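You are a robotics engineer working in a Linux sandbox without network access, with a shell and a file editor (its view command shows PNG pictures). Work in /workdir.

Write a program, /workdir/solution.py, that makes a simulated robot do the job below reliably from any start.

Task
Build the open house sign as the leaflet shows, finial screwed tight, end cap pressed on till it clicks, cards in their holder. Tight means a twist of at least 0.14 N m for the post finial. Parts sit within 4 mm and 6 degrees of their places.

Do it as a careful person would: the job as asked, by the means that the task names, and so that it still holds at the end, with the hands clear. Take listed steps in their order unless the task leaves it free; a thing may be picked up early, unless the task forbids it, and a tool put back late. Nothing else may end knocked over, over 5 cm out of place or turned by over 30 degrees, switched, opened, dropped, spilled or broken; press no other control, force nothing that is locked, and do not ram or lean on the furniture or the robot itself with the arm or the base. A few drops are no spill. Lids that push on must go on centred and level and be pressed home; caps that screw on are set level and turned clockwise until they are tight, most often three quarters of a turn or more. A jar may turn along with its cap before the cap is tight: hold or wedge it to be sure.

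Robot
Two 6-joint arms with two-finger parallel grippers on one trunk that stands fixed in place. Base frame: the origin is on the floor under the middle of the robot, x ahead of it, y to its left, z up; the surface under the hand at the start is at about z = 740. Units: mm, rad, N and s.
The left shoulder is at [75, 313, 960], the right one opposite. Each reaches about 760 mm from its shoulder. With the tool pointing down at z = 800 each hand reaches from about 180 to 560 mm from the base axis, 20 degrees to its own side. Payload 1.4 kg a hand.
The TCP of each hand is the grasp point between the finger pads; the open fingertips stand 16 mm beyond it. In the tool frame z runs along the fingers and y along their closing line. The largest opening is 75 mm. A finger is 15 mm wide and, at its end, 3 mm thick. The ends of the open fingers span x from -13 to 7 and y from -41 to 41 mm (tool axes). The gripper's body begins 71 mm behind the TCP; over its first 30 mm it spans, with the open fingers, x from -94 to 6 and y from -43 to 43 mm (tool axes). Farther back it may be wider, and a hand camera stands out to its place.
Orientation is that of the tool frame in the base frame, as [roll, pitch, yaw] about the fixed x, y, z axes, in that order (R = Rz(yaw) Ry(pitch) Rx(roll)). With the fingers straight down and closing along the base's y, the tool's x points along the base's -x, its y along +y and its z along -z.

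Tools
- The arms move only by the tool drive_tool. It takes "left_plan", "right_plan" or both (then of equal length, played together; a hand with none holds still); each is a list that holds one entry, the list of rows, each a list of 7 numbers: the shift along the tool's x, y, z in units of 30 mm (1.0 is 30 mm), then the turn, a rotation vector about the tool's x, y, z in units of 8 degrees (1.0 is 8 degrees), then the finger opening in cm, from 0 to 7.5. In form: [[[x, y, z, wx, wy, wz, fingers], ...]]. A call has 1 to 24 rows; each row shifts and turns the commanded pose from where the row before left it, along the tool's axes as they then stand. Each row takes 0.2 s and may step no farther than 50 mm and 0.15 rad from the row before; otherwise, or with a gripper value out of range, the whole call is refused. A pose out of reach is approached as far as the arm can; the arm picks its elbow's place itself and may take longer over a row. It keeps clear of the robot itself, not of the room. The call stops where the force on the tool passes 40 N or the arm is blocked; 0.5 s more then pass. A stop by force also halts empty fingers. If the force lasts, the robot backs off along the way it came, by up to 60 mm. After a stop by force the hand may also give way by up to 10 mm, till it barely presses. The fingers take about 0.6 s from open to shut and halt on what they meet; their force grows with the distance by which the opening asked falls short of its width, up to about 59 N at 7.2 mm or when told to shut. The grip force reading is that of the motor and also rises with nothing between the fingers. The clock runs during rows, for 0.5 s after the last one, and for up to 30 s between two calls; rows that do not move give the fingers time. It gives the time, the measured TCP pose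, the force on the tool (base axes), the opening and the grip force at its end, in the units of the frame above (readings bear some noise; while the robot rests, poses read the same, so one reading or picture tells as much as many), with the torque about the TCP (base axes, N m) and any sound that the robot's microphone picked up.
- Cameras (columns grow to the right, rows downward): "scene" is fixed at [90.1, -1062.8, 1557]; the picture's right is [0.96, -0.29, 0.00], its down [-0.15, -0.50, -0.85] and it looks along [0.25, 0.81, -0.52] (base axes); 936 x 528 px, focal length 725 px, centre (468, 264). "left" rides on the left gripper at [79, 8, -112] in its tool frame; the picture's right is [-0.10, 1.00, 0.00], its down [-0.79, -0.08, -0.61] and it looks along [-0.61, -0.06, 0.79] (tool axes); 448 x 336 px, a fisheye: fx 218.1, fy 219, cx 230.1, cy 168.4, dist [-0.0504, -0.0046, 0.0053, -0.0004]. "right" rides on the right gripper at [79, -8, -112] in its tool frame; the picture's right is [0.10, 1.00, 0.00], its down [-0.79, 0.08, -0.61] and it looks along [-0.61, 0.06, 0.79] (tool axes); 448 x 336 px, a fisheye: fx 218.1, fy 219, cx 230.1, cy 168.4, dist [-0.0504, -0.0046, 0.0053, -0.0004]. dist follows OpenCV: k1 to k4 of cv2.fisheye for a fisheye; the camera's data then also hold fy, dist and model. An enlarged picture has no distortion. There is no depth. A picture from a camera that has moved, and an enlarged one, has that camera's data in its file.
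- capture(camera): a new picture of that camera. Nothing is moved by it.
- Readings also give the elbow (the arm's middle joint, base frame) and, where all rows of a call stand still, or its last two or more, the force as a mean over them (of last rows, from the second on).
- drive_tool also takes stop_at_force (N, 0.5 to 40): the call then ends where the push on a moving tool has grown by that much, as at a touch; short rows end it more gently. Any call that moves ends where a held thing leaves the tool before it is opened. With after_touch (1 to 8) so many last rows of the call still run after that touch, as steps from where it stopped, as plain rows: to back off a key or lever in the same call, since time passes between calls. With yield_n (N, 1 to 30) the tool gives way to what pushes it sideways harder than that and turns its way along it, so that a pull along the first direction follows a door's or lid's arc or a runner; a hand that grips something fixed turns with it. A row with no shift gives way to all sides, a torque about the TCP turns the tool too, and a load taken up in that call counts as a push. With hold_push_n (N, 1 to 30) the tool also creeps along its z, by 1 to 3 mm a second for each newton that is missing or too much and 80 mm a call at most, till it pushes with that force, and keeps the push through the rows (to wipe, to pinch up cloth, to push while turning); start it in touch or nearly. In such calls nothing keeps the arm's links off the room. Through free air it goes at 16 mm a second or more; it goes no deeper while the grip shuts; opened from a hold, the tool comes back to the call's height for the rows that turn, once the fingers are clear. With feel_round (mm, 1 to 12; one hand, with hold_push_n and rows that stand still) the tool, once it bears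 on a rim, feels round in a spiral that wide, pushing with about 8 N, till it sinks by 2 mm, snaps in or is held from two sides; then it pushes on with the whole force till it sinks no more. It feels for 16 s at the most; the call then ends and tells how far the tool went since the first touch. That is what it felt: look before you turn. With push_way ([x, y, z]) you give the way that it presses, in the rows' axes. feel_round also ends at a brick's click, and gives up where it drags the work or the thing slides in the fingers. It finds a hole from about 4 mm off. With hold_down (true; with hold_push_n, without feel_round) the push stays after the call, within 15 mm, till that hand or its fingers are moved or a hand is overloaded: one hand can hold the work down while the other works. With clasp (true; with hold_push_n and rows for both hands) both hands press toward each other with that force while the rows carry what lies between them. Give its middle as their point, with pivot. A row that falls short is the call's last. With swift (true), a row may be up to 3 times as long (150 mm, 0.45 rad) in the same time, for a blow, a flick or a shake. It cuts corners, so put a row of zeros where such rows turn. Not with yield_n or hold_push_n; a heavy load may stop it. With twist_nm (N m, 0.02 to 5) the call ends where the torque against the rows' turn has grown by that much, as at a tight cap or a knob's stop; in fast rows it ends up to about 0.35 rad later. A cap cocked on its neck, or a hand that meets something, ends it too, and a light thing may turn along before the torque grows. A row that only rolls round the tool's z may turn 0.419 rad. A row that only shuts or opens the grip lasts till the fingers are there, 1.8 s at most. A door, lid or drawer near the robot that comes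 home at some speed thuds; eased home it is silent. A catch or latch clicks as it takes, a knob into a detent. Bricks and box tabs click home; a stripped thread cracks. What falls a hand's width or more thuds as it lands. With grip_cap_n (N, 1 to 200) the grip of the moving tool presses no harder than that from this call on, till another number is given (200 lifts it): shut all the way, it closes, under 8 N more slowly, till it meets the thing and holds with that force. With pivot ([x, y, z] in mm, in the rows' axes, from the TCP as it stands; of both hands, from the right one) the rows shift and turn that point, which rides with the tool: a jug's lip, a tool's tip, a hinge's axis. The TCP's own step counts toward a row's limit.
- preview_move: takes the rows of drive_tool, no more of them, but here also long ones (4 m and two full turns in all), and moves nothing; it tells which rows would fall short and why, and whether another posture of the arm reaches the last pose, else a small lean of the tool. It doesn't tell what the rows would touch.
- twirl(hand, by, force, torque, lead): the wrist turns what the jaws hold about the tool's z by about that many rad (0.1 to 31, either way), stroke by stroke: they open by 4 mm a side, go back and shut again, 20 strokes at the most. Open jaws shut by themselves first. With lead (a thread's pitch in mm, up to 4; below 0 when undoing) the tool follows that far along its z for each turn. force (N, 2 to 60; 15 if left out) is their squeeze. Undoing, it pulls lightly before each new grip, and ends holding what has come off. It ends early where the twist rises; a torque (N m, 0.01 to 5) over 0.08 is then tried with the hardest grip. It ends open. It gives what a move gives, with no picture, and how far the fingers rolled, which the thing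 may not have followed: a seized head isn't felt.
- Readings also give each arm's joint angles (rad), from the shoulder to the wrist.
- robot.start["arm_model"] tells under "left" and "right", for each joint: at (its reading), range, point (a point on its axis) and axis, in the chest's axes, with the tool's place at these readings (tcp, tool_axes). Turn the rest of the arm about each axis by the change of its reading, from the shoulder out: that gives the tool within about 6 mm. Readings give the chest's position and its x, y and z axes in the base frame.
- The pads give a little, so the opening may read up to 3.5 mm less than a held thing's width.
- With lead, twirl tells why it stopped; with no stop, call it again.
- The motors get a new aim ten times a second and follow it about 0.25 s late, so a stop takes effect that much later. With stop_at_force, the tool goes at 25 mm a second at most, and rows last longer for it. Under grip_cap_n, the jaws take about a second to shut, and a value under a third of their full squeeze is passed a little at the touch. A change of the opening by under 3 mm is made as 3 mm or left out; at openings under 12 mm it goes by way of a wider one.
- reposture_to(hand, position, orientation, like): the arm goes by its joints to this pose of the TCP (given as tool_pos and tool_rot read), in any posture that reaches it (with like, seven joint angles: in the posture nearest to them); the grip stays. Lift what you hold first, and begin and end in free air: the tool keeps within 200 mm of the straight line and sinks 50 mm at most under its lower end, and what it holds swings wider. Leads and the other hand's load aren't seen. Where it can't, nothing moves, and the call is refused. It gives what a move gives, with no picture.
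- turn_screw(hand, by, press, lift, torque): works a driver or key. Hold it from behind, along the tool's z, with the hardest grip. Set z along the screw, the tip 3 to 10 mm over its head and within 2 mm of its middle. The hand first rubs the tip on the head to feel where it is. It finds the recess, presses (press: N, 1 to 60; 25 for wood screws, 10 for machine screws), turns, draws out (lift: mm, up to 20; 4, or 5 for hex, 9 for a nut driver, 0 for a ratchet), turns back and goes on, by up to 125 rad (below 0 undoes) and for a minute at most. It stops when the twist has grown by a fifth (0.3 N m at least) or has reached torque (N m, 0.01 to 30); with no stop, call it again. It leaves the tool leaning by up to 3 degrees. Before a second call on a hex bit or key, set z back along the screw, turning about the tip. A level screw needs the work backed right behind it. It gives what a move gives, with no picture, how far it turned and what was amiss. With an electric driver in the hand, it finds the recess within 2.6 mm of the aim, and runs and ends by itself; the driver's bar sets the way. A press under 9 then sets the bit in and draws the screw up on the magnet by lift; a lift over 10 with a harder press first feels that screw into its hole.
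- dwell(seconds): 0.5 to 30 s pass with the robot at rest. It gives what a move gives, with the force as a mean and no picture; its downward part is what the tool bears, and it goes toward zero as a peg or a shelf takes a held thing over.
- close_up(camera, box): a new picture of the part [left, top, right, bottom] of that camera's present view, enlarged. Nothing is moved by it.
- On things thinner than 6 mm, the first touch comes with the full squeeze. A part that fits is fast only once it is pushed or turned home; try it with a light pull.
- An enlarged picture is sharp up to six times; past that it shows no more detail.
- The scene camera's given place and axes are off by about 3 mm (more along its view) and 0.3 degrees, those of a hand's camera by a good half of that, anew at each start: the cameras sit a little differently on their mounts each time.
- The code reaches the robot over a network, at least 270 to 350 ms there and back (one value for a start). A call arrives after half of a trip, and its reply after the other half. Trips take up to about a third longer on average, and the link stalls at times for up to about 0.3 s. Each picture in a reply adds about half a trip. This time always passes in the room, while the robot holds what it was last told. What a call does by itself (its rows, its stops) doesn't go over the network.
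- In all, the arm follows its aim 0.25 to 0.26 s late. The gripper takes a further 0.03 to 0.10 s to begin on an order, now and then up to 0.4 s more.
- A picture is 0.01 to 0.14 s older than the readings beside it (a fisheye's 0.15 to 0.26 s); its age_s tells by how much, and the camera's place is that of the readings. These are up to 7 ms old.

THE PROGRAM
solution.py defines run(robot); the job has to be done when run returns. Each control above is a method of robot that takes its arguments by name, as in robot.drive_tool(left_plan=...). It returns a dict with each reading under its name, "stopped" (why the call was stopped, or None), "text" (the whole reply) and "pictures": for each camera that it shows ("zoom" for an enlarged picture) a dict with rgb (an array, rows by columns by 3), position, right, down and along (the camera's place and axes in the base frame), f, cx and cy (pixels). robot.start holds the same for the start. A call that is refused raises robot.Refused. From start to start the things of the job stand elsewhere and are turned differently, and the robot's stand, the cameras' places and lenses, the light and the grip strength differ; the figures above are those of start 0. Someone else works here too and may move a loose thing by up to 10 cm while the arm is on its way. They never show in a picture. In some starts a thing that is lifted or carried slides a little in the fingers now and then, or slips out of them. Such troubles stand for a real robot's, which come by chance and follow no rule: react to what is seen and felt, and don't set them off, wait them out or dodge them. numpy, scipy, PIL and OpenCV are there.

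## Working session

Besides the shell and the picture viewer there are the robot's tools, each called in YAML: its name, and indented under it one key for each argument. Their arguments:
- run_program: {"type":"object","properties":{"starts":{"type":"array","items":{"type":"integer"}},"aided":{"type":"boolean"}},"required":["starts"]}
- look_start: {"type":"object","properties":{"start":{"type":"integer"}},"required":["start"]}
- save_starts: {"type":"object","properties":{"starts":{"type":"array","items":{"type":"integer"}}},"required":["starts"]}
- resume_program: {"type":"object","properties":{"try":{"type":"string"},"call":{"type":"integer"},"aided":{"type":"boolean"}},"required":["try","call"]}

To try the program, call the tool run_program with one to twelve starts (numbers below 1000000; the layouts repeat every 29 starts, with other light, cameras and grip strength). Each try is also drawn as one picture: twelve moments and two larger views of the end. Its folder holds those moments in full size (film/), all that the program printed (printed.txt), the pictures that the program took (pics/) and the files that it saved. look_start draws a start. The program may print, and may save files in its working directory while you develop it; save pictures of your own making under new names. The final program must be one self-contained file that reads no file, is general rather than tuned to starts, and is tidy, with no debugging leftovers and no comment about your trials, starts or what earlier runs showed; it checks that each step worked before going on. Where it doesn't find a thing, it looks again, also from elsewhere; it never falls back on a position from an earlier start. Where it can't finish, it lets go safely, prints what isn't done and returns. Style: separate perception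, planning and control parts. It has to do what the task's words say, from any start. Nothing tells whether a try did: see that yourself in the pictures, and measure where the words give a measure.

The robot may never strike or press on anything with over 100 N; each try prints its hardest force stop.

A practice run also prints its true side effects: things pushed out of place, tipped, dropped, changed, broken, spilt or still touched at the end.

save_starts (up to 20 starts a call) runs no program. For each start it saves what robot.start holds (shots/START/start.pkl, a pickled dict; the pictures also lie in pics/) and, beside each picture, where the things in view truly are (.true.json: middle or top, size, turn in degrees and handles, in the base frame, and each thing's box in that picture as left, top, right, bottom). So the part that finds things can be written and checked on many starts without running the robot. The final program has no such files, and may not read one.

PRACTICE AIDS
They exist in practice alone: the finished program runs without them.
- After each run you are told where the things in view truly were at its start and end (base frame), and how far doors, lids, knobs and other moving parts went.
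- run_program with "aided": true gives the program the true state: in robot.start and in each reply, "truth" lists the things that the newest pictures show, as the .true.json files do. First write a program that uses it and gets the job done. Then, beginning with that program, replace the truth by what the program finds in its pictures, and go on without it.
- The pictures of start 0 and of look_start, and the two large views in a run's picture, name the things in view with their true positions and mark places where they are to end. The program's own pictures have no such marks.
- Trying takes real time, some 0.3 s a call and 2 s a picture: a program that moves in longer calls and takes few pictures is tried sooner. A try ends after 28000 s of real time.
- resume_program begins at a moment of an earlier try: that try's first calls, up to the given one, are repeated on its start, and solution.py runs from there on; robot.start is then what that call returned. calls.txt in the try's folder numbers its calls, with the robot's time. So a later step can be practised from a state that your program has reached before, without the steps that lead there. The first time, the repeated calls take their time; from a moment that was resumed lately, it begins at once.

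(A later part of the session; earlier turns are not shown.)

```bash
cd /workdir && cat > /tmp/e063.txt <<'E'
348: sign post middle [496.0, 57.0, 858.0], turned 90.0 degrees; sign arm middle [495.0, -27.0, 908.0], turned 90.0 degrees; brass locking peg middle [496.0, 82.0, 919.0], turned 10.0 degrees; hanging sign panel middle [495.0, -42.0, 863.0], turned -91.0 degrees; rider strip middle [495.0, -43.0, 929.0], turned -90.0 degrees; card holder middle [432.0, 34.0, 771.0], turned 90.0 degrees; sales card pack middle [431.0, 35.0, 786.0], turned 89.0 degrees; arm end cap middle [494.0, -152.0, 903.0], turned -179.0 degrees; post finial middle [496.0, 56.0, 973.0], turned -172.0 degrees
349: sign post middle [495.0, -91.0, 858.0], turned 90.0 degrees; sign arm middle [494.0, -176.0, 908.0], turned 90.0 degrees; brass locking peg middle [495.0, -66.0, 919.0], turned 152.0 degrees; hanging sign panel middle [494.0, -190.0, 863.0], turned -90.0 degrees; rider strip middle [494.0, -194.0, 929.0], turned -91.0 degrees; card holder middle [431.0, -115.0, 771.0], turned 91.0 degrees; sales card pack middle [432.0, -115.0, 786.0], turned -89.0 degrees; arm end cap middle [492.0, -301.0, 903.0], turned -4.0 degrees; post finial middle [495.0, -92.0, 973.0], turned 165.0 degrees
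350: sign post middle [520.0, -50.0, 858.0], turned -105.0 degrees; sign arm middle [498.0, -133.0, 908.0], turned 75.0 degrees; brass locking peg middle [526.0, -28.0, 919.0], turned -117.0 degrees; hanging sign panel middle [494.0, -148.0, 863.0], turned -104.0 degrees; rider strip middle [494.0, -148.0, 929.0], turned -105.0 degrees; card holder middle [451.0, -57.0, 771.0], turned 75.0 degrees; sales card pack middle [451.0, -56.0, 786.0], turned -105.0 degrees; arm end cap middle [465.0, -254.0, 904.0], turned 165.0 degrees; post finial middle [520.0, -51.0, 973.0], turned -155.0 degrees
351: sign post middle [495.0, 59.0, 858.0], turned 90.0 degrees; sign arm middle [495.0, -28.0, 908.0], turned 90.0 degrees; brass locking peg middle [495.0, 81.0, 919.0], turned 75.0 degrees; hanging sign panel middle [496.0, -44.0, 863.0], turned -90.0 degrees; rider strip middle [495.0, -46.0, 929.0], turned -90.0 degrees; card holder middle [431.0, 34.0, 771.0], turned -90.0 degrees; sales card pack middle [431.0, 33.0, 786.0], turned -90.0 degrees; arm end cap middle [495.0, -153.0, 904.0], turned -4.0 degrees; post finial middle [495.0, 58.0, 974.0], turned -27.0 degrees
352: sign post middle [520.0, 0.0, 858.0], turned -100.0 degrees; sign arm middle [506.0, -84.0, 908.0], turned 83.0 degrees; brass locking peg middle [524.0, 24.0, 919.0], turned -41.0 degrees; hanging sign panel middle [503.0, -97.0, 863.0], turned -100.0 degrees; rider strip middle [503.0, -99.0, 929.0], turned -100.0 degrees; card holder middle [454.0, -12.0, 771.0], turned -100.0 degrees; sales card pack middle [455.0, -12.0, 786.0], turned 80.0 degrees; arm end cap middle [484.0, -207.0, 904.0], turned 169.0 degrees; post finial middle [520.0, -1.0, 973.0], turned 60.0 degrees
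353: sign post middle [513.0, 7.0, 858.0], turned 85.0 degrees; sign arm middle [504.0, -78.0, 908.0], turned 87.0 degrees; brass locking peg middle [515.0, 31.0, 919.0], turned -166.0 degrees; hanging sign panel middle [502.0, -94.0, 863.0], turned -96.0 degrees; rider strip middle [502.0, -95.0, 929.0], turned -96.0 degrees; card holder middle [447.0, -11.0, 771.0], turned 84.0 degrees; sales card pack middle [447.0, -12.0, 786.0], turned 84.0 degrees; arm end cap middle [491.0, -202.0, 904.0], turned 176.0 degrees; post finial middle [512.0, 6.0, 973.0], turned 127.0 degrees
354: sign post middle [495.0, -91.0, 858.0], turned 90.0 degrees; sign arm middle [496.0, -178.0, 908.0], turned 90.0 degrees; brass locking peg middle [495.0, -69.0, 919.0], turned 70.0 degrees; hanging sign panel middle [496.0, -193.0, 863.0], turned -90.0 degrees; rider strip middle [496.0, -196.0, 929.0], turned -89.0 degrees; card holder middle [432.0, -115.0, 771.0], turned 90.0 degrees; sales card pack middle [432.0, -114.0, 786.0], turned -90.0 degrees; arm end cap middle [498.0, -303.0, 904.0], turned 180.0 degrees; post finial middle [495.0, -92.0, 973.0], turned 160.0 degrees
355: sign post middle [495.0, 109.0, 858.0], turned 90.0 degrees; sign arm middle [495.0, 23.0, 908.0], turned 90.0 degrees; brass locking peg middle [495.0, 132.0, 919.0], turned 50.0 degrees; hanging sign panel middle [495.0, 8.0, 863.0], turned -91.0 degrees; rider strip middle [495.0, 6.0, 929.0], turned -90.0 degrees; card holder middle [430.0, 84.0, 771.0], turned 90.0 degrees; sales card pack middle [430.0, 85.0, 786.0], turned -90.0 degrees; arm end cap middle [495.0, -102.0, 904.0], turned 179.0 degrees; post finial middle [495.0, 108.0, 973.0], turned 124.0 degrees
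356: sign post middle [495.0, 9.0, 858.0], turned -90.0 degrees; sign arm middle [496.0, -77.0, 908.0], turned 91.0 degrees; brass locking peg middle [495.0, 32.0, 919.0], turned -56.0 degrees; hanging sign panel middle [496.0, -92.0, 863.0], turned -89.0 degrees; rider strip middle [496.0, -95.0, 929.0], turned -89.0 degrees; card holder middle [431.0, -16.0, 771.0], turned -90.0 degrees; sales card pack middle [431.0, -15.0, 786.0], turned -89.0 degrees; arm end cap middle [497.0, -202.0, 904.0], turned 1.0 degrees; post finial middle [495.0, 7.0, 973.0], turned 154.0 degrees
357: sign post middle [583.0, 57.0, 858.0], turned 85.0 degrees; sign arm middle [574.0, -27.0, 908.0], turned 84.0 degrees; brass locking peg middle [585.0, 82.0, 919.0], turned 90.0 degrees; hanging sign panel middle [572.0, -44.0, 863.0], turned -95.0 degrees; rider strip middle [573.0, -46.0, 929.0], turned -96.0 degrees; card holder middle [517.0, 39.0, 771.0], turned 85.0 degrees; sales card pack middle [518.0, 39.0, 786.0], turned 85.0 degrees; arm end cap middle [562.0, -152.0, 903.0], turned -3.0 degrees; post finial middle [583.0, 56.0, 973.0], turned -119.0 degrees
359: sign post middle [545.0, 109.0, 858.0], turned 90.0 degrees; sign arm middle [546.0, 24.0, 908.0], turned 90.0 degrees; brass locking peg middle [544.0, 134.0, 919.0], turned 34.0 degrees; hanging sign panel middle [547.0, 8.0, 863.0], turned -89.0 degrees; rider strip middle [547.0, 6.0, 929.0], turned -89.0 degrees; card holder middle [481.0, 84.0, 771.0], turned 90.0 degrees; sales card pack middle [482.0, 84.0, 786.0], turned 90.0 degrees; arm end cap middle [548.0, -101.0, 903.0], turned -1.0 degrees; post finial middle [545.0, 108.0, 973.0], turned -138.0 degrees
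E
python3 exp/judge.py /tmp/e063.txt; cat runs/06[23]_*/printed.txt | sed 's/stopped in row.*hand): //; s/; the commanded.*//' | sort | uniq -c | sort -rn; echo "starts with a part leaving the hand:"; grep -l "left the tool" runs/06[23]_*/printed.txt | wc -l; grep -c "left the tool" runs/06[23]_*/printed.txt | grep -v ":0"
```

```text
348 yaw 0 arm 1.0 peg 1.4 panel 0.2 rider 0.5 cap 1.4 holder 1.0 cards 1.4 finial 1.1
349 yaw 0 arm 2.0 peg 2.8 panel 1.2 rider 1.5 cap 3.2 holder 0.6 cards 1.0 finial 1.1
350 yaw -15 arm 1.9 peg 0.7 panel 0.3 rider 1.0 cap 0.7 holder 1.0 cards 1.0 finial 1.1
351 yaw -0 arm 3.0 peg 1.0 panel 1.3 rider 1.5 cap 0.0 holder 1.0 cards 1.0 finial 1.1
352 yaw -10 arm 1.4 peg 1.8 panel 2.0 rider 1.3 cap 0.3 holder 1.3 cards 1.0 finial 1.1
353 yaw -6 arm 1.7 peg 1.6 panel 1.0 rider 0.7 cap 1.1 holder 0.2 cards 1.0 finial 1.5
354 yaw 0 arm 3.2 peg 1.4 panel 0.2 rider 1.5 cap 2.0 holder 1.0 cards 1.0 finial 1.1
355 yaw -0 arm 2.0 peg 1.0 panel 0.2 rider 0.5 cap 0.0 holder 1.4 cards 1.0 finial 1.1
356 yaw -0 arm 2.2 peg 1.4 panel 0.2 rider 1.5 cap 1.0 holder 1.0 cards 1.0 finial 2.1
357 yaw -5 arm 1.7 peg 2.1 panel 2.0 rider 2.6 cap 1.6 holder 0.4 cards 1.0 finial 1.1
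359 yaw -0 arm 1.4 peg 2.8 panel 1.3 rider 1.8 cap 2.2 holder 1.0 cards 1.0 finial 1.1
     23 The sign is built.
      7 At the peg: no way is found to bring the peg to its place.
      4 At the holder: a move was stopped: the held thing left the tool
      3 At the peg: the peg isn't seen in the hand as it was taken.
      3 At the peg: a move was stopped: the held thing left the tool
      2 At the post: the post isn't where it should lie.
      2 At the base: the sign isn't where it was.
      1 Not done: peg, panel, cap, rider, finial, holder, cards.
      1 At the post: the post has slid in the hand.
      1 At the post: the post doesn't go home.
      1 At the post: a move was stopped: the held thing left the tool
      1 At the panel: the panel has turned too far in the hand.
      1 At the panel: the panel doesn't go home.
      1 At the holder: the holder is another way round than it seemed.
      1 At the holder: the holder doesn't go home.
      1 At the finial: a move was stopped: the held thing left the tool
      1 At the cards: a move was stopped: the held thing left the tool
      1 At the cap: the cap isn't where it should lie.
      1 At the base: the right hand met something.
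      1 At the arm: the arm isn't where it should lie.
      1 At the arm: a move was stopped: the held thing left the tool
starts with a part leaving the hand:
8
runs/062_start337/printed.txt:2
runs/062_start341/printed.txt:1
runs/062_start345/printed.txt:1
runs/063_start350/printed.txt:1
runs/063_start353/printed.txt:1
runs/063_start356/printed.txt:2
runs/063_start357/printed.txt:1
runs/063_start358/printed.txt:2
```

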